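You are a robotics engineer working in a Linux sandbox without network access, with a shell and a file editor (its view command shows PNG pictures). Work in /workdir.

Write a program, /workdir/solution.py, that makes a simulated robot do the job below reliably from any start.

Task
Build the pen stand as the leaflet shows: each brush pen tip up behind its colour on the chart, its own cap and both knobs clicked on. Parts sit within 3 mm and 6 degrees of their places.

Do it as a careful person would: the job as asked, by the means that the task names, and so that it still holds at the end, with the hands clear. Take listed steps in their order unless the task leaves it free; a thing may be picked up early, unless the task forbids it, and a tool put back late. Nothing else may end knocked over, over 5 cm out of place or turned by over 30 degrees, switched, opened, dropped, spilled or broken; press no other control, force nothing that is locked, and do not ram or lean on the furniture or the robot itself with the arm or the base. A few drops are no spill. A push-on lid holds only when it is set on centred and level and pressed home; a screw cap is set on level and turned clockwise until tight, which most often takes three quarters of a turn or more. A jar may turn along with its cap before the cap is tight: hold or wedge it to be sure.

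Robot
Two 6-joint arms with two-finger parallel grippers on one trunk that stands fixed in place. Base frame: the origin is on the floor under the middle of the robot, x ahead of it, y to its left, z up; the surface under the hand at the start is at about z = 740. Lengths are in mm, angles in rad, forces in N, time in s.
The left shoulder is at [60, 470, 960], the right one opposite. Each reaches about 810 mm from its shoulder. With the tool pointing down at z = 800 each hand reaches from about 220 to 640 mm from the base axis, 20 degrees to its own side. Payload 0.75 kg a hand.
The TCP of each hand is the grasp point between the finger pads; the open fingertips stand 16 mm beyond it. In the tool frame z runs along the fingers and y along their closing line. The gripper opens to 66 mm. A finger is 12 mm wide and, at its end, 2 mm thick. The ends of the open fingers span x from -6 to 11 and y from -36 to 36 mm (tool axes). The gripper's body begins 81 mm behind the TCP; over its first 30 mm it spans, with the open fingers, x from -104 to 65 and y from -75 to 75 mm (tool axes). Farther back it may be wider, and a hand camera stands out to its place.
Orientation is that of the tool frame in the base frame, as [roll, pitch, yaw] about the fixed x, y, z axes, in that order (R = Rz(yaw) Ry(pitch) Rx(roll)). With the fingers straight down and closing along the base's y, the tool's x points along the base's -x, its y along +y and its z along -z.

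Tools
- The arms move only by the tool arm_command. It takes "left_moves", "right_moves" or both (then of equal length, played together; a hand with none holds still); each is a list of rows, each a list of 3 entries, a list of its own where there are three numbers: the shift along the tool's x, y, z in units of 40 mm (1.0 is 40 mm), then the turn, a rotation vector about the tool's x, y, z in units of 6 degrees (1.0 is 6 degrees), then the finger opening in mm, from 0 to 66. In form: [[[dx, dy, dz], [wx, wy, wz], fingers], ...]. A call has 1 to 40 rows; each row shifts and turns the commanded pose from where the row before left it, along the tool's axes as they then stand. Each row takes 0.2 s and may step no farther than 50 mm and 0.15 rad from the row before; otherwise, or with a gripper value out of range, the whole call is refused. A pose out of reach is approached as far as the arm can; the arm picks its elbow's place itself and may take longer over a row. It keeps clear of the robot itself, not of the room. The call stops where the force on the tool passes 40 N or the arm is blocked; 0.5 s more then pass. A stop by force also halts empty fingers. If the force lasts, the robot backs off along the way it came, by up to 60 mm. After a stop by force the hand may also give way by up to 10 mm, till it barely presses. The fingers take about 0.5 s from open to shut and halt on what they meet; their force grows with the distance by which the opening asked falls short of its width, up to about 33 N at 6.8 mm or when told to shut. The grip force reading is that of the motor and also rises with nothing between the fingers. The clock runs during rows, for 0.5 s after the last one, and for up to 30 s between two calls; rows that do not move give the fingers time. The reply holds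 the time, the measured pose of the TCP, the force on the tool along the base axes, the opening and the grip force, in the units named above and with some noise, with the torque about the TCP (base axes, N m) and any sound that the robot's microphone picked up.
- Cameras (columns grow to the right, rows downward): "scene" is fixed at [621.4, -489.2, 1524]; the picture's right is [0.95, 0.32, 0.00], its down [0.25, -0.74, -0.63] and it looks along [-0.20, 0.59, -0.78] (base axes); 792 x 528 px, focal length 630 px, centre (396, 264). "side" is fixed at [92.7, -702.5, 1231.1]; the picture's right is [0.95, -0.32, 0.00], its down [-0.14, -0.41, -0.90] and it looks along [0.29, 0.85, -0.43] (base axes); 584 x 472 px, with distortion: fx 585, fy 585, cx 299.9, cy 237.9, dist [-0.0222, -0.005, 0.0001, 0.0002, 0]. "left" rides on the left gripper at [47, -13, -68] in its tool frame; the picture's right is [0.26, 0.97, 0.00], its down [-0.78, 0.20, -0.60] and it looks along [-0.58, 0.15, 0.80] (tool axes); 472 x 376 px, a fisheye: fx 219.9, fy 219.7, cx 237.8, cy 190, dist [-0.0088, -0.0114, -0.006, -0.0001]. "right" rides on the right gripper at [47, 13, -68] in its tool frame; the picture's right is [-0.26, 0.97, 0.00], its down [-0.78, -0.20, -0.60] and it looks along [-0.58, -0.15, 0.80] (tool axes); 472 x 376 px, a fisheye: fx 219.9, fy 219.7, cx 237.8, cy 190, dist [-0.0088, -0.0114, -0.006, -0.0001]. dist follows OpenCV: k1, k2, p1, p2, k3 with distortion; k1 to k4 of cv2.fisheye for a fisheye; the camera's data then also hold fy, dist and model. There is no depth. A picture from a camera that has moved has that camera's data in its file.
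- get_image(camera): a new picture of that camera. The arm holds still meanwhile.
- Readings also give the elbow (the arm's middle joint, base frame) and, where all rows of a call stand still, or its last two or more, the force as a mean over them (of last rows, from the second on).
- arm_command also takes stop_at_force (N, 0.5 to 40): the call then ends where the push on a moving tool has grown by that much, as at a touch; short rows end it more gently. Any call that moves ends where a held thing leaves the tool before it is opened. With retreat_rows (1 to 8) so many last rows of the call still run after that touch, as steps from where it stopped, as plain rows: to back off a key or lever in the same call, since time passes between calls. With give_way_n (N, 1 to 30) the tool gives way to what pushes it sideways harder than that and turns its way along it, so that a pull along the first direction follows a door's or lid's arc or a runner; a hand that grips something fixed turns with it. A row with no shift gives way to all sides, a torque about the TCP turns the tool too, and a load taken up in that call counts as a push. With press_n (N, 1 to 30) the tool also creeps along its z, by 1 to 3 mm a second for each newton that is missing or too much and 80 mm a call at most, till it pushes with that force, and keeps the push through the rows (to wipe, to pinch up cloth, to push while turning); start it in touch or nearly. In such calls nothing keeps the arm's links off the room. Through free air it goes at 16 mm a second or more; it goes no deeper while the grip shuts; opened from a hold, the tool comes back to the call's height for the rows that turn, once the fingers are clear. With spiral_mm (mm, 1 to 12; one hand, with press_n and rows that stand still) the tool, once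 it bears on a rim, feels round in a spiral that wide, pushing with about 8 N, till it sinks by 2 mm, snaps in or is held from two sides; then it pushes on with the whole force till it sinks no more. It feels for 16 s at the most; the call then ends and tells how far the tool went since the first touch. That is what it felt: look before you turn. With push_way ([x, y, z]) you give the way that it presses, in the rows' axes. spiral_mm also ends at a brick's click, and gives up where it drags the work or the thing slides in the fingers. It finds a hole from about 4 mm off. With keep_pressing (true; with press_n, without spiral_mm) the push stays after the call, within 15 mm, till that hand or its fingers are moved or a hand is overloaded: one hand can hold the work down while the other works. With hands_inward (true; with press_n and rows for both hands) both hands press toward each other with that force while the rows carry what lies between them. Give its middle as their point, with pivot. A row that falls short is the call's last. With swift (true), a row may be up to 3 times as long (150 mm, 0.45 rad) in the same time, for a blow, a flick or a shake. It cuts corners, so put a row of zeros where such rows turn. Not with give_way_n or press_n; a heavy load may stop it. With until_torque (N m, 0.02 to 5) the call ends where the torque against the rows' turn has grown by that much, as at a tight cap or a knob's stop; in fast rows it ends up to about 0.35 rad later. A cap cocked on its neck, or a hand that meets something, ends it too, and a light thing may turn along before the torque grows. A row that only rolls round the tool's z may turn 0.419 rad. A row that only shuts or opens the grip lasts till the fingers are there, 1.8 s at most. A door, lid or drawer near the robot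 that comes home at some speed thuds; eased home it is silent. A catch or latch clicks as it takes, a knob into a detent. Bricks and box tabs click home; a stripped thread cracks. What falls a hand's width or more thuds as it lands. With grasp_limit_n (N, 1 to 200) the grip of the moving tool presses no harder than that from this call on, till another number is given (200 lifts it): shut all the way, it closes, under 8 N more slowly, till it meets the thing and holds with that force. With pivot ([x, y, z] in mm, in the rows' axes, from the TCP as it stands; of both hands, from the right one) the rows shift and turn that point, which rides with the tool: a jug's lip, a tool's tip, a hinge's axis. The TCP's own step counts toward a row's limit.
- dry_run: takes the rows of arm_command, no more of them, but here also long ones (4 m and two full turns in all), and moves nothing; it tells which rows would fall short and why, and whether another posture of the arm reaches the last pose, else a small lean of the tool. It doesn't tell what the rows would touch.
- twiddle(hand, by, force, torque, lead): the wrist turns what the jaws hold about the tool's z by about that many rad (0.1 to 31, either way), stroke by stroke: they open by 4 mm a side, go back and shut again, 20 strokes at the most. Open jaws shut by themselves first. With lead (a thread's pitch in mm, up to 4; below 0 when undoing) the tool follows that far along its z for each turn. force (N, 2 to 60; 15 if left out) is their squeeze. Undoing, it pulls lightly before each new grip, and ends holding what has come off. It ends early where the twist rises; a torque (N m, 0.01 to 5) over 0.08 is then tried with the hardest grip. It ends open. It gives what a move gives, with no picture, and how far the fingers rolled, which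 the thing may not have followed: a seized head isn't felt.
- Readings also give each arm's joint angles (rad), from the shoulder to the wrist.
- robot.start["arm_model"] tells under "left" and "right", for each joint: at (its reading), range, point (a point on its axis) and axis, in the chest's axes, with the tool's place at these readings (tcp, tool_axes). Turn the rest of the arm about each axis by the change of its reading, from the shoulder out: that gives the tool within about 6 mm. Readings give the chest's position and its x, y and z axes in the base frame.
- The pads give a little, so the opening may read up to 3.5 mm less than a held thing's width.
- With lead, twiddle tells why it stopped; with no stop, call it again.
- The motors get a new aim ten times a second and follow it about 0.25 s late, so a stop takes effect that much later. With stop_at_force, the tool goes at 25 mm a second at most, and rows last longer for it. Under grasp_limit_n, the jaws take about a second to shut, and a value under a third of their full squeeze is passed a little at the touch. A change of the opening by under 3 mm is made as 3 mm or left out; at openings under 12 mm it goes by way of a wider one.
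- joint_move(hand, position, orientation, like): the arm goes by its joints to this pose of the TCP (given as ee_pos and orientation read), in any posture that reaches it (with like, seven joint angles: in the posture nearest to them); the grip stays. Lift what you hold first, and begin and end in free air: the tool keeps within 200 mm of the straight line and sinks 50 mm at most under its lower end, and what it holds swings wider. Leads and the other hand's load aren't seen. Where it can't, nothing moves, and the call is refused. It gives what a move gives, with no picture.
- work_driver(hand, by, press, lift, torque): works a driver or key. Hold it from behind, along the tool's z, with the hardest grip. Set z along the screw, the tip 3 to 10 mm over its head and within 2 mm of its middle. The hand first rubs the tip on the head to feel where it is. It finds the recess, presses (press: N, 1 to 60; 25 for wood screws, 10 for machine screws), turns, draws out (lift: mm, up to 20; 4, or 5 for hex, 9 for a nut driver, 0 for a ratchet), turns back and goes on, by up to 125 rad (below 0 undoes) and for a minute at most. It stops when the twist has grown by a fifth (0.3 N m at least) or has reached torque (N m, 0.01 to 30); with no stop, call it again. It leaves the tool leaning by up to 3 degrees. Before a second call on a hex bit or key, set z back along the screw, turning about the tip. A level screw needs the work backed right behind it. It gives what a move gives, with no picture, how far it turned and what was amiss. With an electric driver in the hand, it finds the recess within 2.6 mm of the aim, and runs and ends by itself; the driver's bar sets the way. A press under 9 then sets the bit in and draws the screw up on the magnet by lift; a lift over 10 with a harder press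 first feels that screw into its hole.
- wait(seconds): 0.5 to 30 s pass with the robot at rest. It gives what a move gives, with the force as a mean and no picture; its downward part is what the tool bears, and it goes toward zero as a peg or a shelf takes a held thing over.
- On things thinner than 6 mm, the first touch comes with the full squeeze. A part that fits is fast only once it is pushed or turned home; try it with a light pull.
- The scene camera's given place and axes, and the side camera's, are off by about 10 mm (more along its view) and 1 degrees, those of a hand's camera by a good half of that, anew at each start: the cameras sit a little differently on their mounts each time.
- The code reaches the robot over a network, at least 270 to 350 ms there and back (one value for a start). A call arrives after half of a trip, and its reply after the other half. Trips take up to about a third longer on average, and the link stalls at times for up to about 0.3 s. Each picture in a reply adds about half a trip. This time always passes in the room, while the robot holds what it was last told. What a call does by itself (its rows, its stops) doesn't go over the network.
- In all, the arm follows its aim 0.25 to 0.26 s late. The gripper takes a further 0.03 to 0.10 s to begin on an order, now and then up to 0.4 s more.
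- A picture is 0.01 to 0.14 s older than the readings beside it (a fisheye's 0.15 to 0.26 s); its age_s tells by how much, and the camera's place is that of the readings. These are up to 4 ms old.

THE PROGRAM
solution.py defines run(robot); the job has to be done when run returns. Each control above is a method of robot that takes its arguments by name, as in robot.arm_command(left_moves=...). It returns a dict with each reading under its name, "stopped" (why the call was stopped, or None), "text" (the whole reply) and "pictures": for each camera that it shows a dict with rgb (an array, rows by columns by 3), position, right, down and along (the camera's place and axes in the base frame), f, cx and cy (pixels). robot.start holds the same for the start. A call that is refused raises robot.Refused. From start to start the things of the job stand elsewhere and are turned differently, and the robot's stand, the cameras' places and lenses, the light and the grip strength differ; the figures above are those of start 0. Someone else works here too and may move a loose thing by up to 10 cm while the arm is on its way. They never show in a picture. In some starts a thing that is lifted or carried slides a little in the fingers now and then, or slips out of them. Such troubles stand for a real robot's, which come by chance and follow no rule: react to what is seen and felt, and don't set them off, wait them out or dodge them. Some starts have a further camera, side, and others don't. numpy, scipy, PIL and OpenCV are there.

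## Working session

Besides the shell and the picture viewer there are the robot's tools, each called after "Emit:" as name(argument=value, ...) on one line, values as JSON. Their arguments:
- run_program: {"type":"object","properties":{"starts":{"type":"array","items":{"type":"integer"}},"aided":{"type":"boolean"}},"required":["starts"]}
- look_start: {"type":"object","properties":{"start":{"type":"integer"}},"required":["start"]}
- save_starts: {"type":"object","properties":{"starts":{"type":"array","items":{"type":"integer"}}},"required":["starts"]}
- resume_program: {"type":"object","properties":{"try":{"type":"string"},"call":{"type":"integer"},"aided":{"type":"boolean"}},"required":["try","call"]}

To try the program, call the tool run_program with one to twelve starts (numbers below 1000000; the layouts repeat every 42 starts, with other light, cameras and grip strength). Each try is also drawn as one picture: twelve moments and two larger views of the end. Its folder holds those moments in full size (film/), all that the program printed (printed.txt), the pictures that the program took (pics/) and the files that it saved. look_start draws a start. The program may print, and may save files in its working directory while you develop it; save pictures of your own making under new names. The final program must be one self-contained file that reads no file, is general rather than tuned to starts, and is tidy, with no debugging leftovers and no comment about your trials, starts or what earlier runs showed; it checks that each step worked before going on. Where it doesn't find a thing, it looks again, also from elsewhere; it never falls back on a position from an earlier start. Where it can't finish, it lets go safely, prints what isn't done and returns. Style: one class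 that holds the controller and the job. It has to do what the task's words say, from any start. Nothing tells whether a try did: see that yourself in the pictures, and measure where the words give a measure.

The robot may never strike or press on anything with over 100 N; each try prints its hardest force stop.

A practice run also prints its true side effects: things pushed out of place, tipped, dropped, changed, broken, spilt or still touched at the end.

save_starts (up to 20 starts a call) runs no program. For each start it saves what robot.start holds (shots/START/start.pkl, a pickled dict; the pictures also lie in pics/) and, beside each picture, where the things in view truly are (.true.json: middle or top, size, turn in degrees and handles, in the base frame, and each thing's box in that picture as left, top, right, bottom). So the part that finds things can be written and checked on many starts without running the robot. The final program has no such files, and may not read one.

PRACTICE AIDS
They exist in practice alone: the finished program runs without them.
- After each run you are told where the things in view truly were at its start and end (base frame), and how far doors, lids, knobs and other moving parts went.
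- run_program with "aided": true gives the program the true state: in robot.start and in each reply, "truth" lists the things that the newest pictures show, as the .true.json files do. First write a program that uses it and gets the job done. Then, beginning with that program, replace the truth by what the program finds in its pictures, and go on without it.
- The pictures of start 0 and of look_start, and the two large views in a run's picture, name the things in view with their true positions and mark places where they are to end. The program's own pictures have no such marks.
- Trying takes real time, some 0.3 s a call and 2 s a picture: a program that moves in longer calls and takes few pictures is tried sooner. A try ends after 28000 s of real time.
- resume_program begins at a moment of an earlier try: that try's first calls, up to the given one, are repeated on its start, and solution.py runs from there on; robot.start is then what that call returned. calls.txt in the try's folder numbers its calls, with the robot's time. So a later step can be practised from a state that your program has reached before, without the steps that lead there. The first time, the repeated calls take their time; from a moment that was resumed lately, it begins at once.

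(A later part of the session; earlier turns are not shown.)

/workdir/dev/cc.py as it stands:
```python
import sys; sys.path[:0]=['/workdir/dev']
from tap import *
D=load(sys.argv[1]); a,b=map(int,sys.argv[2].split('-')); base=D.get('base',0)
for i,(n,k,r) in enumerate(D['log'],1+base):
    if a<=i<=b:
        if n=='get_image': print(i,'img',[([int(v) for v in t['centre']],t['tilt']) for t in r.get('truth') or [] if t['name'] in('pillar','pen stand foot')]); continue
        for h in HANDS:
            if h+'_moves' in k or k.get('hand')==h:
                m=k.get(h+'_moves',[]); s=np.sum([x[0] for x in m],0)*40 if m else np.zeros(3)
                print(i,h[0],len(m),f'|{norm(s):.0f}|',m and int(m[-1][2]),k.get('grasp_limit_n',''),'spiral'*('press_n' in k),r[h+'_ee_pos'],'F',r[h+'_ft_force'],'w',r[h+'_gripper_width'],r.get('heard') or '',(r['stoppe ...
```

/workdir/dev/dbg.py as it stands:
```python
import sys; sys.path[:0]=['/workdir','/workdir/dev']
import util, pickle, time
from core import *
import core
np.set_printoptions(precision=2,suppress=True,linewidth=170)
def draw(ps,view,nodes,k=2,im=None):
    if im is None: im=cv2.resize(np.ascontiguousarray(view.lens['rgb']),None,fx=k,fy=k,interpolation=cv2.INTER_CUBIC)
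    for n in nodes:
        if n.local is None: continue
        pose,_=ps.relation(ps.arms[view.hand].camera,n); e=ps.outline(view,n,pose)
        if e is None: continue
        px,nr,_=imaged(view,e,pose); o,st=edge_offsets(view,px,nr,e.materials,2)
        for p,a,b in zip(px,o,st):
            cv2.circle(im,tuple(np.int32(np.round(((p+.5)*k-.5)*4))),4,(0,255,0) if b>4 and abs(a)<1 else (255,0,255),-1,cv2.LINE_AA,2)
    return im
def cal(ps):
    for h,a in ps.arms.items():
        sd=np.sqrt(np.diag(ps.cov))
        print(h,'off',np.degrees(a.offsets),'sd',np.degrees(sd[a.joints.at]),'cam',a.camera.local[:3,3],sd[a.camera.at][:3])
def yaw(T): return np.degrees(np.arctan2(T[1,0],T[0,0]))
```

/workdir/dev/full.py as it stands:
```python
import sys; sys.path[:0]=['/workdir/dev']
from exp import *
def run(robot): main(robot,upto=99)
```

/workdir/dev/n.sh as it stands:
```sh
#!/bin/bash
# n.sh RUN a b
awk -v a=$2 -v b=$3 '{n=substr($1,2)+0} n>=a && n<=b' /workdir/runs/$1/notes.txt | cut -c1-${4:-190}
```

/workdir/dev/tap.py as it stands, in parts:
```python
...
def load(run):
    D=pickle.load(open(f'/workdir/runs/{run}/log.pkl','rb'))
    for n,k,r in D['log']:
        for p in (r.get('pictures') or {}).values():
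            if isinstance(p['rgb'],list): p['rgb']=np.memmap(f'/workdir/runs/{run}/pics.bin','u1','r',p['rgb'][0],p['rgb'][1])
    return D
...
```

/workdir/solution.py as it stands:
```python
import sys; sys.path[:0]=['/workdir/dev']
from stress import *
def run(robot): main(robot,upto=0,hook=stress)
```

```bash
cd /workdir; for s in 24 19 4 28 17 35; do echo "== $s"; grep '] z' runs/032_start$s/notes.txt | tail -4; done; for s in 0 39; do echo "== $s"; grep '] z' runs/032_start$s/notes.txt | sed -n '3,7p'; done; python3 dev/cc.py 032_start24 603-611; python3 dev/cc.py 032_start19 278-288; python3 dev/cc.py 032_start35 154-161; dev/n.sh 032_start19 100 116 150
```

```text
== 24
[594] z [3.8 -1.1 -4.3]
[599] z [2.9 -0.1 -2.7]
[604] z [2.6 -0.8 -3.7]
[610] z [4.1 1.8 0.7 11.8]
== 19
[268] z [4.5 -0.7 -0.8 -0.3]
[274] z [4.5 -0.6 -2.5 -4.8]
[281] z [4.2 2.1 1.8 -0.8 -3.1]
[287] z [7.0 -2.6 -2.8 -3.1]
== 4
[96] z [2.6 -0.3 -0.4 -0.3 -0.4]
[104] z [3.6 2.6 2.0 1.8 1.7 1.5]
[111] z [4.8 -2.7 -2.7 -2.8 -2.8]
== 28
[629] z [7.1 0.1 0.1 -0.7]
[635] z [8.3 -0.2 -0.1 -0.3]
[642] z [8.0 2.6 2.4 2.3 2.2]
[648] z [8.6 -3.0 -3.8 -3.8]
== 17
[93] z [5.5 0.1 0.2 -2.2]
[99] z [6.2 -0.8 -0.6 -2.5]
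[106] z [5.8 5.1 4.6 4.6 4.3]
== 35
[137] z [9.4 4.2 4.0 4.0 3.4 3.1]
[145] z [5.5 5.1 4.4 4.3 2.9 2.3]
[152] z [1.0 -0.4 -0.4 -0.4 -0.6]
[160] z [4.2 4.0 3.8 3.8 3.8 98.9]
== 0
[128] z [4.2 -1.1 -3.0]
[133] z [3.8 -0.4 -3.4]
[138] z [3.7 -0.3 -0.3]
[143] z [4.9 -0.4 -1.3]
[148] z [3.6 -0.3 -0.3]
== 39
[133] z [5.5 -0.1 -0.6 -3.6]
[139] z [5.6 -0.0 -0.8 -0.8]
[145] z [4.5 -0.5 -0.6 -0.8]
[151] z [4.9 -0.2 -1.3 -1.3]
[157] z [5.7 -0.4 -0.9 -1.0]
603 l 4 |22| 0   [561.4, 231.0, 787.2] F [-6.5, 3.1, 4.5] w 16.4  
604 l 4 |0| 30 200  [560.5, 231.1, 784.3] F [-3.8, 2.6, 1.3] w 30.4  
605 l 2 |15| 30   [561.4, 232.8, 786.0] F [4.2, -3.5, -2.6] w 30.4  
606 l 4 |0| 0 200  [561.7, 231.8, 787.3] F [5.1, -2.8, -0.5] w 16.4  
607 l 2 |9| 0   [561.7, 232.1, 791.5] F [-1.2, 0.9, -3.7] w 16.4  
608 l 3 |12| 0   [563.1, 232.9, 789.6] F [0.3, -0.6, 2.4] w 16.4  
609 l 3 |18| 0   [563.2, 233.3, 788.5] F [-3.2, 1.4, 7.9] w 16.4  
610 l 4 |0| 30 200  [569.7, 238.2, 799.6] F [1.2, -0.5, -2.2] w 30.4  (left hand): the force on the too
611 img [([604, 75, 752], 0), ([453, -312, 776], 0), ([653, 203, 787], 2)]
278 l 4 |22| 0   [572.3, 229.3, 796.5] F [-2.6, 1.1, 3.6] w 16.6  
279 l 2 |7| 0   [572.4, 229.3, 796.2] F [2.5, -3.4, 4.8] w 16.6  
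280 l 4 |0| 0 2  [570.1, 229.8, 793.4] F [1.2, -1.6, 3.3] w 17.6  
281 l 4 |0| 30 200  [570.2, 234.1, 791.1] F [-1.0, -0.2, 1.7] w 29.6  
282 l 3 |18| 30   [569.3, 230.5, 791.1] F [6.2, -3.3, -2.2] w 29.6  
283 l 4 |0| 0 200  [569.3, 230.2, 791.4] F [6.2, -3.4, -3.1] w 0.0  
284 l 2 |10| 0   [567.4, 230.5, 797.9] F [-1.0, -1.1, -3.8] w 0.0  
285 l 4 |27| 0   [572.0, 231.6, 789.0] F [-2.0, 0.9, 1.7] w 0.0  
286 l 4 |0| 0 2  [572.5, 231.3, 788.8] F [-0.3, -0.3, 0.8] w 0.0  
287 l 4 |0| 30 200  [572.5, 231.4, 788.5] F [1.4, -0.3, 0.5] w 30.0  
288 img [([564, 101, 752], 0), ([517, -305, 776], 0), ([503, 253, 749], 90)]
154 l 4 |0| 0 200  [576.0, 84.2, 784.6] F [1.6, -0.8, 0.8] w 16.6  
155 l 2 |8| 0   [575.8, 83.4, 788.8] F [-0.3, 1.2, -3.3] w 16.6  
156 l 4 |29| 0   [578.4, 81.9, 788.5] F [-14.4, 10.6, 10.9] w 16.6  
157 l 3 |7| 0   [578.5, 81.9, 788.2] F [-8.8, 7.0, 14.1] w 16.6  
158 l 2 |14| 0   [578.4, 81.9, 788.2] F [-4.4, 2.4, 3.6] w 16.6  
159 l 4 |0| 0 2  [578.3, 81.9, 788.2] F [-1.7, 2.1, 0.9] w 17.4  
160 l 4 |0| 30 200  [677.3, 189.3, 879.7] F [-2.6, -6.8, 0.4] w 38.5 thud, thud, thud, thud (left hand): the force on the too
161 img [([-94, -1143, 12], 0), ([322, -942, 749], 89), ([697, 511, 749], 90)]
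[105]  seated l pillar 1.01 0.98 False true [571, 230, 787] t0 est [561.6 232.9 787.5]
[107]  seated l pillar 1.02 0.99 False true [571, 230, 787] t0 est [561.5 233.2 787.8]
[112] TROUBLE the right hand has met something
[113] plan pillar take  left grip 15.00 [-0.2 0.0 33.3] lean 14.92 q [26.0 43.0 79.0 -5.0 44.0 16.0] gape 16 cost 0.85
```

```bash
cd /workdir; python3 - <<'E'
import re,glob,numpy as np
V={0:'P1',24:'P1',39:'P2',19:'P2',4:'P3',28:'P4',17:'P4',35:'P3'}
for s,v in V.items():
    Z=[[float(x) for x in re.search(r'z \[(.*)\]',l)[1].split()] for l in open(f'runs/032_start{s}/notes.txt') if '] z' in l]
    k={'P1':-2,'P2':-3,'P3':-3,'P4':-2}[v]; z=np.array([r[k] for r in Z])
    print(s,v,len(z),'home',(z<=0).sum(),'0-.5',((z>0)&(z<=.5)).sum(),'above',np.sort(z[z>.5]))
for f in sorted(glob.glob('runs/03[0-2]_*/notes.txt')):
    L=open(f).read().splitlines(); out=[]; cur=[]
    for l in L:
        m=re.search(r'\] +(above|down|felt|pushed) \[(\S+) (\S+) (\S+) (\S+) (\S+)',l)
        if m: cur.append(m[1][0]+(m[4] if m[1]!='above' else ''))
        if 'GOAL' in l: cur=['g'+l.split('[')[2].split()[2][:2]]
        if ' seated' in l and cur: out.append(' '.join(cur)); cur=[]
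    print(f[5:16],' | '.join(out)[:230])
E
```

```text
0 P1 112 home 105 0-.5 7 above []
24 P1 96 home 93 0-.5 2 above [0.7]
39 P2 98 home 77 0-.5 14 above [0.7 0.8 1.4 1.9 2.  2.2 2.7]
19 P2 22 home 19 0-.5 1 above [1.3 1.8]
4 P3 3 home 2 0-.5 0 above [1.8]
28 P4 83 home 62 0-.5 12 above [0.8 1.1 1.2 2.3 2.5 2.5 2.6 3.2 3.9]
17 P4 3 home 1 0-.5 1 above [4.6]
35 P3 7 home 3 0-.5 1 above [3.8 4.  4.3]
030_start0/ g32 a d13.6 d12.8 f0.0 d-0.2 | g33 a d12.2 d12.3 f0.3 d0.0
030_start17 g32 a d11.8 d7.7 d2.8 d-0.2 d-0.4 | g31 a d12.1 d7.8 d3.4 d0.1 d-0.1
030_start19 g31 a d13.1 f13.2 a d8.4 d0.8 d0.4 | g31 a d12.9 d12.7 f6.7 d17.6 a d34.6 d31.1 d38.5 f13.0 d44.7 a d34.5 f14.6 d27.2 a d30.7 d33.2 f15.6 d10.8 d8.4 d4.4 d-0.6 d-0.3
030_start24 g32 a d12.1 d8.7 d4.3 d2.7 d0.3 d-1.1 d-1.1 | g31 a d13.0 d12.9 f1.0 d0.3
030_start28 g32 a d13.2 d9.7 d6.3 d2.8 d0.1 d0.0 | g31 a d13.2 d9.4 d6.7 d6.1 f0.3 d-0.1
030_start35 g32 a d12.6 d12.1 f-0.2 d1.0 | g31 a d12.3 d8.8 d2.5 d0.1 d-0.3
030_start39 g31 a d13.7 d11.5 d11.5 f0.5 d-0.5 | g32 a d10.6 d8.1 d2.6 d0.1 d-0.0
030_start4/ g33 a d17.7 f3.3 d4.4 a d16.3 f2.2 d3.3 a d13.0 d12.9 f6.3 d8.0 a d17.5 f12.6 d12.5 a d11.8 f-0.1 d-0.2 | g31 a d13.7 d11.9 d11.9 f12.0 a d11.8 d11.7 f-0.7 d-0.8
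031_start0/ g33 a d14.5 d11.6 d8.9 d5.1 d2.1 d-0.3 d-0.7
031_start17 g32 a d14.3 f0.5 d0.5
031_start19 g34 a d11.2 d7.3 d1.9 d0.1 d-0.0
031_start24 g31 a d11.2 d8.9 d4.7 d2.1 d-0.7 d-1.1
031_start28 g32 a d12.0 d9.0 d5.0 d1.3 d0.2
031_start35 g31 a d13.3 d6.4 d-0.2 d-0.3
031_start39 g32 a d12.3 d8.9 d3.1 d0.2 d0.0
031_start4/ g34 a d12.7 f7.2 d9.9 a d19.0 d20.0 f12.9 d12.8 a d8.8 d-0.1 d-0.6
032_start0/ g32 a d11.3 d7.3 d2.3 d-0.3 d-0.4
032_start17 g32 a d12.1 d12.0 f0.5 d1.0
032_start19 g33 a d11.5 d6.9 d1.6 d0.3 | g33 a d10.7 d5.9 d2.3 d1.9
032_start24 g31 a d11.0 d8.0 d4.7 d0.6 d-1.2 d-1.2
032_start28 g32 a d12.6 d12.3 f0.2 d0.4
032_start35 g30 a d11.2 d6.1 d0.2 d-0.7
032_start39 g32 a d11.8 d11.7 f0.1 d-0.1
032_start4/ g33 a d11.2 d6.8 d1.8 d-0.1 d-0.2
```

```bash
cd /workdir; dev/n.sh 030_start19 140 175 140 | grep -v track | head -24; python3 dev/cc.py 030_start19 143-156 | grep -v img; echo; dev/n.sh 031_start4 72 95 140 | grep -v track| head -12; python3 dev/cc.py 031_start4 75-86 | grep -v img; cat dev/jj.py | head -20; python3 dev/cc.py 032_start19 108-112
```

```text
[140]   down [1.2 0.2 12.9 0.1 -0.1 -0.1] F [-5.1 -5.7 2.5]
[141]   down [1.8 0.7 12.7 0.1 -0.2 0.1] F [-4.3 -4.6 7.3]
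[142]    TEXT ['the right tool went since the first touch: [-3.8, -3.2, -6.9]', 'stopped in row 2 (right hand): it sank and bears again, or 
[143]   felt [-0.0 -0.2 6.7 5.0 -4.4 0.4] F [-1.6 -1.4 5.8]
[144]   down [3.6 2.8 17.6 1.1 -1.3 0.1] F [-9.9 -9.0 1.7]
[150]   above [5.7 3.1 34.6 1.9 -2.3 0.0] F [-16.5 -15.0 5.7]
[151]   down [4.3 -0.1 34.6 1.1 -1.6 -0.0] F [-4.9 -3.7 3.9]
[152]   down [2.5 -1.2 31.1 0.8 -1.2 -0.0] F [-3.5 -2.5 3.4]
[153]   down [3.2 -0.2 38.5 1.0 -1.4 -0.0] F [-15.1 -12.7 3.9]
[154]    TEXT ['the right tool went since the first touch: [-4.6, -4.0, -26.0]', 'stopped in row 2 (right hand): it sank and bears again, or
[155]   felt [-3.1 -5.3 13.0 -0.4 0.1 -0.1] F [1.7 1.2 4.4]
[156]   down [6.5 4.9 44.7 1.9 -2.2 0.0] F [-17.1 -15.2 4.9]
[162]   above [1.6 1.2 17.3 0.9 -1.1 0.1] F [-4.7 -4.5 3.1]
[163]   down [1.9 0.7 34.5 0.9 -1.0 -0.3] F [-4.8 -4.5 4.7]
[164]    TEXT ['the right tool went since the first touch: [-3.8, -3.4, -21.0]', 'stopped in row 2 (right hand): it sank and bears again, or
[165]   felt [-2.9 -3.3 14.6 -0.5 0.6 -0.4] F [-2.4 -2.0 4.7]
[166]   down [5.7 4.3 27.2 1.2 -1.3 0.0] F [-11.8 -11.0 1.7]
[173]   above [4.3 2.3 24.2 1.2 -1.5 -0.1] F [-13.1 -10.8 4.9]
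[174]   down [2.7 0.7 30.7 0.8 -1.0 -0.1] F [-7.9 -7.3 3.7]
[175]   down [3.1 1.5 33.2 0.9 -1.2 -0.1] F [-4.6 -4.4 3.9]
144 r 4 |5| 0   [574.3, -21.0, 805.3] F [-9.9, -9.0, 1.7] w 16.6  
145 r 4 |46| 0   [576.1, -20.0, 824.6] F [11.3, 9.0, -1.8] w 16.6  
147 l 12 |297| 66   [541.2, 80.0, 934.8] F [-6.7, 4.4, -0.7] w 65.9  
149 r 7 |49| 0   [577.2, -19.9, 839.8] F [-10.6, -10.1, 4.9] w 16.6  
150 r 9 |3| 0   [576.4, -20.2, 837.7] F [-16.5, -15.0, 5.7] w 16.6  
151 r 9 |3| 0   [575.3, -23.0, 821.6] F [-4.9, -3.7, 3.9] w 16.6  
152 r 6 |2| 0   [573.8, -24.0, 818.1] F [-3.5, -2.5, 3.4] w 16.6  
153 r 6 |1| 0   [574.4, -23.1, 825.5] F [-15.1, -12.7, 3.9] w 16.6  
154 r 2 |0| 0  spiral [569.5, -27.1, 799.2] F [5.4, 5.3, 3.7] w 16.6  (right hand): it sank and bears a
156 r 2 |8| 0   [577.4, -18.5, 831.3] F [-17.1, -15.2, 4.9] w 16.6  

[72]   down [0.2 1.0 12.7 0.5 -0.0 0.0] F [-1.9 -2.4 5.4]
[73]    TEXT ['the right tool went since the first touch: [-2.6, -4.7, -6.5]', 'stopped in row 2 (right hand): it sank and bears again, or i
[74]   felt [-0.5 -0.8 7.2 3.3 -1.2 0.1] F [-0.6 -0.1 5.9]
[75]   down [0.3 -0.2 9.9 0.2 -0.2 -0.5] F [-6.8 -10.4 2.1]
[81]   above [0.6 0.7 6.9 0.5 -0.4 0.1] F [-4.6 -6.9 2.2]
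[82]   down [1.4 -0.0 19.0 0.1 -0.3 -0.2] F [-5.6 -7.3 1.9]
[83]   down [2.1 2.6 20.0 0.6 -0.3 -0.2] F [0.6 -0.1 0.3]
[84]    TEXT ['the right tool went since the first touch: [-1.6, -2.7, -0.7]']
[86]   felt [1.4 0.8 12.9 -0.6 0.4 -0.3] F [0.0 -0.8 6.2]
[87]   down [0.2 -0.1 12.8 0.3 -0.2 0.0] F [4.1 4.1 3.3]
75 r 3 |5| 0   [470.5, 83.8, 800.1] F [-6.8, -10.4, 2.1] w 16.6  
76 r 3 |34| 0   [471.7, 84.9, 817.4] F [6.7, 7.5, -3.2] w 16.6  
78 l 8 |192| 66   [379.0, 168.7, 925.9] F [-4.3, 3.4, -0.7] w 65.9  
80 r 3 |22| 0   [471.5, 85.9, 814.1] F [-4.9, -6.9, 0.3] w 16.6  
81 r 3 |3| 0   [471.0, 86.3, 813.0] F [-4.6, -6.9, 2.2] w 16.6  
82 r 3 |4| 0   [471.8, 85.9, 809.1] F [-5.6, -7.3, 1.9] w 16.6  
83 r 2 |2| 0   [472.6, 88.2, 810.2] F [0.6, -0.1, 0.3] w 16.6  
84 r 2 |0| 0  spiral [472.5, 86.4, 802.4] F [-0.5, -0.1, 8.6] w 16.6  
85 r 0 |0| []   [472.6, 86.4, 802.5] F [0.0, -0.8, 6.2] w 16.6  
import sys; sys.path[:0]=['/workdir/dev']
from exp import *
run,hand,a,b=sys.argv[1],sys.argv[2],int(sys.argv[3]),int(sys.argv[4])
D=load(run); q0=None; aim=None
for i,(n,k,r) in enumerate(D['log'],1+D.get('base',0)):
    if i<a-1 or i>b or n!='arm_command' or hand+'_moves' not in k: 
        if 'left_ee_pos' in r and i<=b: q0=PenStand.read_joints(r,hand)
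        continue
    q=PenStand.read_joints(r,hand)
    if aim is None: aim=q0.copy()
    last=aim.copy(); ex=[]
    for s,w,_ in k[hand+'_moves']:
        T=forward(hand,aim)@motion(np.r_[np.array(s)*40,radians(np.array(w)*6)]); aim=approach(hand,approach(hand,aim,T),T)
    print(i,len(k[hand+'_moves']),'daim',np.degrees(aim-last).round(2),'dq',np.degrees(q-q0).round(2)); q0=q
108 l 13 |254| 66   [348.1, 319.6, 1000.6] F [4.2, -2.0, 0.6] w 65.9  
109 r 17 |490| 66   [473.7, 122.6, 893.7] F [-4.4, -6.2, 0.4] w 65.9  
110 r 0 |0| []   [473.2, 122.1, 886.7] F [0.3, -1.0, 1.8] w 65.9  
111 r 5 |42| 66   [475.4, 120.2, 896.4] F [0.9, 0.9, -1.6] w 65.9  
112 r 0 |0| []   [474.2, 119.2, 889.7] F [0.7, 0.2, 2.3] w 65.9  
```

```bash
cd /workdir; grep GOAL runs/030_start19/notes.txt | cut -c1-150; grep GOAL runs/031_start4/notes.txt | cut -c1-150; python3 - <<'E'
import sys; sys.path[:0]=['/workdir/dev']
from tap import *
for run,a,b in(('030_start19',139,156),('031_start4',71,84),('032_start19',109,112),('030_start35',112,115)):
    D=load(run); print(run)
    for i,(n,k,r) in enumerate(D['log'],1):
        if a<=i<=b and('right_moves' in k or k.get('hand')=='right'): print(i,len(k.get('right_moves',[])),np.degrees(np.delete(r['right_joint angles'],2)).round(1),[l[:100] for l in r['text'].splitlines() if not l.startswith(('left','right','chest','time','stop','the right tool went'))] or '')
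E
python3 dev/jj.py 030_start19 right 144 153
```

```text
[91] plan pillar put GOAL left grip 26.89 [-3.5 -0.2 31.1] lean 26.92 q [17.0 44.0 81.0 33.0 44.0 -78.0] gape 16 cost 1.37
[133] plan pillar put GOAL right grip 27.32 [-1.3 -0.0 31.4] lean 27.19 q [40.0 62.0 45.0 4.0 46.0 -9.0] gape 16 cost 1.92
[64] plan pillar put GOAL right grip 38.28 [-3.3 0.2 34.0] lean 38.41 q [52.0 60.0 52.0 14.0 31.0 -22.0] gape 16 cost 1.79
030_start19
139 2 [40.7 60.8 43.7  2.1 46.2 -9.2] 
140 3 [40.7 61.1 43.9  2.1 45.5 -9.2] 
141 2 [40.7 61.2 43.7  2.2 45.4 -9.4] 
142 2 [ 40.6  60.5  46.4   2.6  43.9 -10. ] 
144 4 [41.  68.8 26.1  0.4 60.8 -7.7] 
145 4 [41.  66.7 26.9  0.2 60.9 -7.4] 
149 7 [41.  67.9 21.7  0.1 65.2 -6.9] 
150 9 [41.  67.7 22.3  0.2 65.  -7.5] 
151 9 [40.9 68.5 23.6  0.1 63.9 -7.5] 
152 6 [40.9 68.5 24.   0.1 63.9 -7.5] 
153 6 [41.  68.2 23.3  0.1 64.6 -7.4] 
154 2 [41.  68.3 27.7  0.  61.7 -7.4] 
156 2 [41.  68.1 23.   0.3 63.4 -7.5] 
031_start4
71 2 [ 51.   58.3  53.3  16.7  30.1 -21.6] 
72 3 [ 51.   58.3  53.7  18.   29.1 -22.6] 
73 2 [ 50.7  57.1  58.4  22.4  24.4 -27.4] 
75 3 [ 51.1  58.3  53.7  16.1  30.1 -20.8] 
76 3 [ 51.1  56.6  54.2  15.9  30.3 -20.3] 
80 3 [ 51.1  58.6  49.6  14.2  35.6 -18.7] 
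81 3 [ 51.1  58.8  49.2  14.4  36.1 -19.2] 
82 3 [ 51.1  59.5  48.6  13.9  36.4 -18.6] 
83 2 [ 51.1  59.8  47.9  14.2  36.3 -18.7] 
84 2 [ 51.   59.3  50.9  15.8  32.6 -20.5] 
032_start19
109 17 [55.4 54.1 48.1 -2.6 28.5  0.4] 
110 0 [55.4 54.7 48.1 -2.6 28.6  0.3] 
111 5 [55.1 53.8 48.2 -2.  28.9 -0.8] 
112 0 [55.1 54.1 48.4 -1.7 29.1 -1. ] 
030_start35
112 16 [ 57.8  61.   44.7 -45.3  44.6  68.5] 
113 0 [ 57.8  61.4  44.8 -45.1  44.6  68.4] 
114 5 [ 57.3  61.3  43.9 -45.5  45.1  68.3] 
115 0 [ 57.3  61.7  43.9 -45.2  45.2  68.1] 
144 4 daim [  0.49  10.21 -22.15  -2.54  17.98   2.63] dq [  0.37   8.33 -20.31  -2.16  16.88   2.28]
145 4 daim [-0.16 -4.49  1.31  0.23 -0.38 -0.16] dq [ 0.02 -2.07  0.79 -0.2   0.1   0.25]
149 7 daim [ 0.11  6.71 -5.66 -0.17  5.66  0.45] dq [-0.02  1.42 -5.55 -0.06  4.53  0.47]
150 9 daim [-0.01  0.18  0.38 -0.    0.22 -0.36] dq [-0.   -0.12  0.59  0.09 -0.27 -0.5 ]
151 9 daim [-0.    0.3   0.11  0.    0.12  0.3 ] dq [-0.09  0.74  1.31 -0.11 -1.05 -0.03]
152 6 daim [ 0.13 -0.01 -0.    0.    0.01 -0.  ] dq [ 0.01  0.04  0.45  0.03  0.04 -0.02]
153 6 daim [-0.   -0.01 -0.   -0.    0.   -0.  ] dq [ 0.05 -0.31 -0.7  -0.08  0.68  0.1 ]
```

```bash
cd /workdir && cp dev/full.py solution.py && wc -l src/* && cat src/e_motion.py
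```

```text
   202 src/a_geometry.py
   335 src/b_shapes.py
   224 src/c_pictures.py
   246 src/d_filter.py
   226 src/e_motion.py
   133 src/f_find.py
   138 src/g_plan.py
   294 src/h_work.py
   284 src/i_job.py
     2 src/z_run.py
  2084 total
    # ------------------------------------------------------------ moving

    def order(self, hand, aims, pace=35.0, **options):
        """Leads the motors' aim through joint angles. Gives why it stopped, if it did."""
        arm = self.arms[hand]
        rows, trail = [], [arm.aim]
        for aim in aims:
            for q in subdivided(hand, trail[-1], aim, pace):
                step = between(forward(hand, trail[-1]), forward(hand, q))
                rows.append([list(step[:3] / 40), list(np.degrees(step[3:]) / 6), arm.opening])
                trail.append(q)
        for first in range(0, len(rows), 40):
            self.reading = self.robot.arm_command(**{hand + "_moves": rows[first:first + 40]},
                                                  **options)
            self.adopt(self.reading)
            self.clicked |= any(sound in str(self.reading.get("heard")) for sound in ("snap", "click"))
            if self.reading["stopped"] or "press_n" in options:
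                arm.aim, arm.more_play = arm.q, 0.5 * arm.more_play
                return self.reading["stopped"]
        arm.aim = trail[-1]
        return None

    def aims(self, hand, path):
        """Aims past each of these true joint angles by what sag and friction take.

        Also gives the way that each joint turns last.
        """
        arm = self.arms[hand]
        q, aims, way = arm.q, [], np.zeros(6)
        for goal in path:
            change, q = goal - arm.offsets - q, goal - arm.offsets
            way = np.where(abs(change) > 0.0005, np.sign(change), way)
            ahead, back = play(hand, q) + arm.more_play
            aims.append(q - np.select([way > 0, way < 0], [ahead, back], (ahead + back) / 2))
        return aims, way

    def follow(self, hand, path, pace=35.0, learn=False):
        """Goes through true joint angles, and may learn from where the arm comes to rest."""
        arm = self.arms[hand]
        aims, way = self.aims(hand, path)
        if self.order(hand, aims + aims[-1:], pace):
            raise Blocked(hand)
        if learn:
            gains = np.where([way > 0, way < 0], 0.45, 0.2) * abs(way)
            arm.more_play += gains * np.clip(self.posture(hand) - path[-1], -0.015, 0.015)
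        else:
            arm.more_play *= 0.8 if pace > 20 else 1

    def posture(self, hand):
        return self.arms[hand].q + self.arms[hand].offsets

    def glide(self, hand, goal, pace=10.0, learn=True):
        """Takes the tool straight to a pose."""
        tool = self.arms[hand].tool
        start, path = self.pose(tool), [self.posture(hand)]
        step = between(start, goal)
        count = int(max(abs(step / spread(pace, 3)))) + 1
        for k in range(1, count + 1):
            path.append(approach(hand, path[-1], start @ motion(step * k / count) @ inv(tool.local)))
        self.follow(hand, path[1:], 1.3 * pace + 8, learn)

    def steer(self, hand, node, goal, tolerance):
        """Brings the tool, or what it holds, to a pose. Gives by how much it is still off."""
        off = between(goal, self.pose(node))
        stalls = 0
        for _ in range(7):
            if (abs(off) < tolerance).all() or stalls > 6:
                break
            self.glide(hand, goal @ self.relation(node, self.arms[hand].tool)[0], 6)
            last, off = off, between(goal, self.pose(node))
            stalls += norm(off[:3]) * (norm((off - last)[:3]) < max(0.6, norm(off[:3]) / 3))
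        return off

    def pressing(self, hand, force):
        """The aim past where the soft joints are that presses down, and what friction adds."""
        arm, q = self.arms[hand], self.posture(hand)
        torques = jacobian(hand, q)[:3].T @ forward(hand, q)[2, :3] * -force
        ahead, back = play(hand, q) + arm.more_play
        return (arm.q - (ahead + back) / 2 + torques / STIFFNESS,
                np.tanh(torques / 500) * (back - ahead) / 2)

    def push(self, hand, force):
        """Presses straight down on what the tool touches."""
        slack, full = self.pressing(hand, 0)[0], sum(self.pressing(hand, force))
        self.order(hand, [*np.linspace(slack, full, 7), full, full, *np.linspace(full, slack, 4)[:3]])
        self.relax(hand)

    def relax(self, hand, force=0.0):
        """Aims the motors at where the arm is, so that it bears down with no more than a force."""
        self.order(hand, [self.pressing(hand, force)[0]] * 2)

    def set_fingers(self, hand, opening, squeeze=200):
        arm = self.arms[hand]
        arm.opening = float(opening)
        self.order(hand, [arm.aim + 1e-5] * 4, grasp_limit_n=squeeze)

    def anchor(self, hand):
        """Gives the motors a known aim again: where the arm is."""
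        arm = self.arms[hand]
        tool, arm.aim = forward(hand, arm.q), arm.q
        self.reading = self.robot.joint_move(
            hand=hand, position=tool[:3, 3].tolist(), like=np.insert(arm.q, 2, 0).tolist(),
            orientation=Rotation.from_matrix(tool[:3, :3]).as_euler("xyz").tolist())
        self.adopt(self.reading)

    def surroundings(self, hand, but=()):
        """All that a hand and its load must keep off."""
        arm = self.arms[hand]
        return gather(self.solids(but=[arm.tool, arm.holds, *but]) + self.furniture)

    def moving_solid(self, hand):
        arm = self.arms[hand]
        load = [(arm.holds.shape.solid, arm.holds.local)] if arm.holds else []
        return gather([(gripper(round(max(arm.width, arm.opening))), np.eye(4))] + load)

    def raised(self, hand, q, height):
        """A posture with the tool higher up, and drawn in where the reach ends."""
        tool = shift(z=height) @ forward(hand, q)
        wrist = apply(tool, (0, 0, -WRIST_TO_TCP)) - shoulder(hand)
        flat = np.hypot(*wrist[:2])
        room = np.sqrt(max((REACH - 10) ** 2 - wrist[2] ** 2, 0))
        higher = inverse(hand, shift(*wrist[:2] * min(room / flat - 1, 0)) @ tool)
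        if higher is None or abs(higher - q).max() > 1:
            return q - (0, height / 500, 0, 0, 0, 0)
        return higher

    def route(self, hand, goal):
        """A way through joint angles that keeps off everything, or None."""
        start, body, scene = self.posture(hand), self.moving_solid(hand), self.surroundings(hand)
        ends = [forward(hand, q) for q in (start, goal)]
        near = [clearance(body, end, scene) - 1.5 for end in ends]

        @lru_cache(maxsize=None)
        def margin(a, b):
            """The least gap along a leg, but for the stretches that leave a tight end."""
            least = np.inf
            for q in subdivided(hand, np.array(a), np.array(b), 18):
                tool = forward(hand, q)
                gap = clearance(body, tool, scene)
                if gap < min(there + max(0.1, 0.1 - there / 40) * norm((tool - end)[:3, 3])
                             for there, end in zip(near, ends)):
                    least = min(least, gap)
                if least < 4:
                    break
            return least

        ladders = [[q] + [self.raised(hand, q, height) for height in (40, 90, 160, 240)]
                   for q in (start, goal)]
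        rungs = sorted(product(range(5), repeat=2), key=sum)
        for needed, detour, (up, down) in product((18, 10, 4), ([], [rest_posture(hand)]), rungs):
            path = ladders[0][:up + 1] + detour + ladders[1][down::-1]
            if all(margin(tuple(a), tuple(b)) >= needed for a, b in zip(path, path[1:])):
                return [q for last, q in zip(path, path[1:]) if abs(q - last).max() > 1e-4]
        return None

    def travel(self, hand, goal):
        """Goes to a posture through free air, after the other hand has made way if need be."""
        path = self.route(hand, goal)
        if path is None and abs(self.posture(OTHER[hand]) - rest_posture(OTHER[hand])).max() > 0.1:
            aside = self.route(OTHER[hand], rest_posture(OTHER[hand]))
            if aside:
                self.follow(OTHER[hand], aside)
                path = self.route(hand, goal)
        if path is None:
            raise Trouble(f"no free way for the {hand} hand")
        if path:
            self.follow(hand, path)
        if self.strayed(hand, goal):
            self.anchor(hand)
            self.follow(hand, [goal], 12)
            if self.strayed(hand, goal):
                self.anchor(hand)
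                raise Blocked(hand)

    def strayed(self, hand, goal):
        off = between(forward(hand, goal), forward(hand, self.posture(hand)))
        return norm(off[:3]) > 10 or norm(off[3:]) > radians(3)

    def rise(self, hand, least):
        """Lifts a hand by at least so much, and till it and its load are above the racks."""
        tool = self.pose(self.arms[hand].tool)
        lowest = apply(tool, self.moving_solid(hand).cloud)[:, 2].min()
        self.glide(hand, shift(z=max(least, TABLE + 45 - lowest)) @ tool, learn=False)

    def rest(self, hand):
        if abs(self.posture(hand) - rest_posture(hand)).max() > 0.1:
            self.travel(hand, rest_posture(hand))

    # ------------------------------------------------------------ choosing where to look from

    def gaze(self, hand, point, heading, lean, roll, reach):
        """The tool's pose that has a point this far off, in the free part of the picture."""
        ahead = apply(self.arms[hand].camera.local, reach * unit(np.array([0, -0.4, 1])))
        return shift(*point) @ pointing(heading, lean, roll) @ shift(*-ahead)

    def vantage(self, hand, point, nodes, doubt, reaches, rolls=(0,), keep_off=(),
                limit=np.inf):
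        """The posture from which a picture of these nodes leaves the least doubt, or None."""
        arm, belief, start = self.arms[hand], self.belief(), self.posture(hand)
        body = self.moving_solid(hand)
        scene = gather([(self.surroundings(hand), np.eye(4)), *keep_off])
        view = Record(hand=hand, lens=self.lenses[hand], rgb=self.lenses[hand]["rgb"])
        toward = np.degrees(np.arctan2(*(point - shoulder(hand))[1::-1]))
        best, least = None, limit
        for swing, lean, roll in product(range(-90, 91, 30), (10, 30, 48, 64), rolls):
            for reach in reaches:
                tool = self.gaze(hand, point, toward + swing, lean, roll, reach)
                q = inverse(hand, tool)
                if (q is not None and apply(tool, body.cloud)[:, 2].min() > TABLE + 55
                        and clearance(body, tool, scene) > 22):
                    break
            else:
                continue
            self.suppose(hand, q - arm.offsets)
            for node in nodes:
                pose, rows = self.relation(arm.camera, node)
                edges = self.outline(view, node, pose)
                if edges:
                    design = design_matrix(edges, *imaged(view, edges, pose))
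                    self.narrow(rows, information(design, 0.5 * edges.worth))
            cost = doubt() + 0.08 * abs(q - start).max()
            self.believe(belief)
            if cost < least:
                best, least = q, cost
        return best
```

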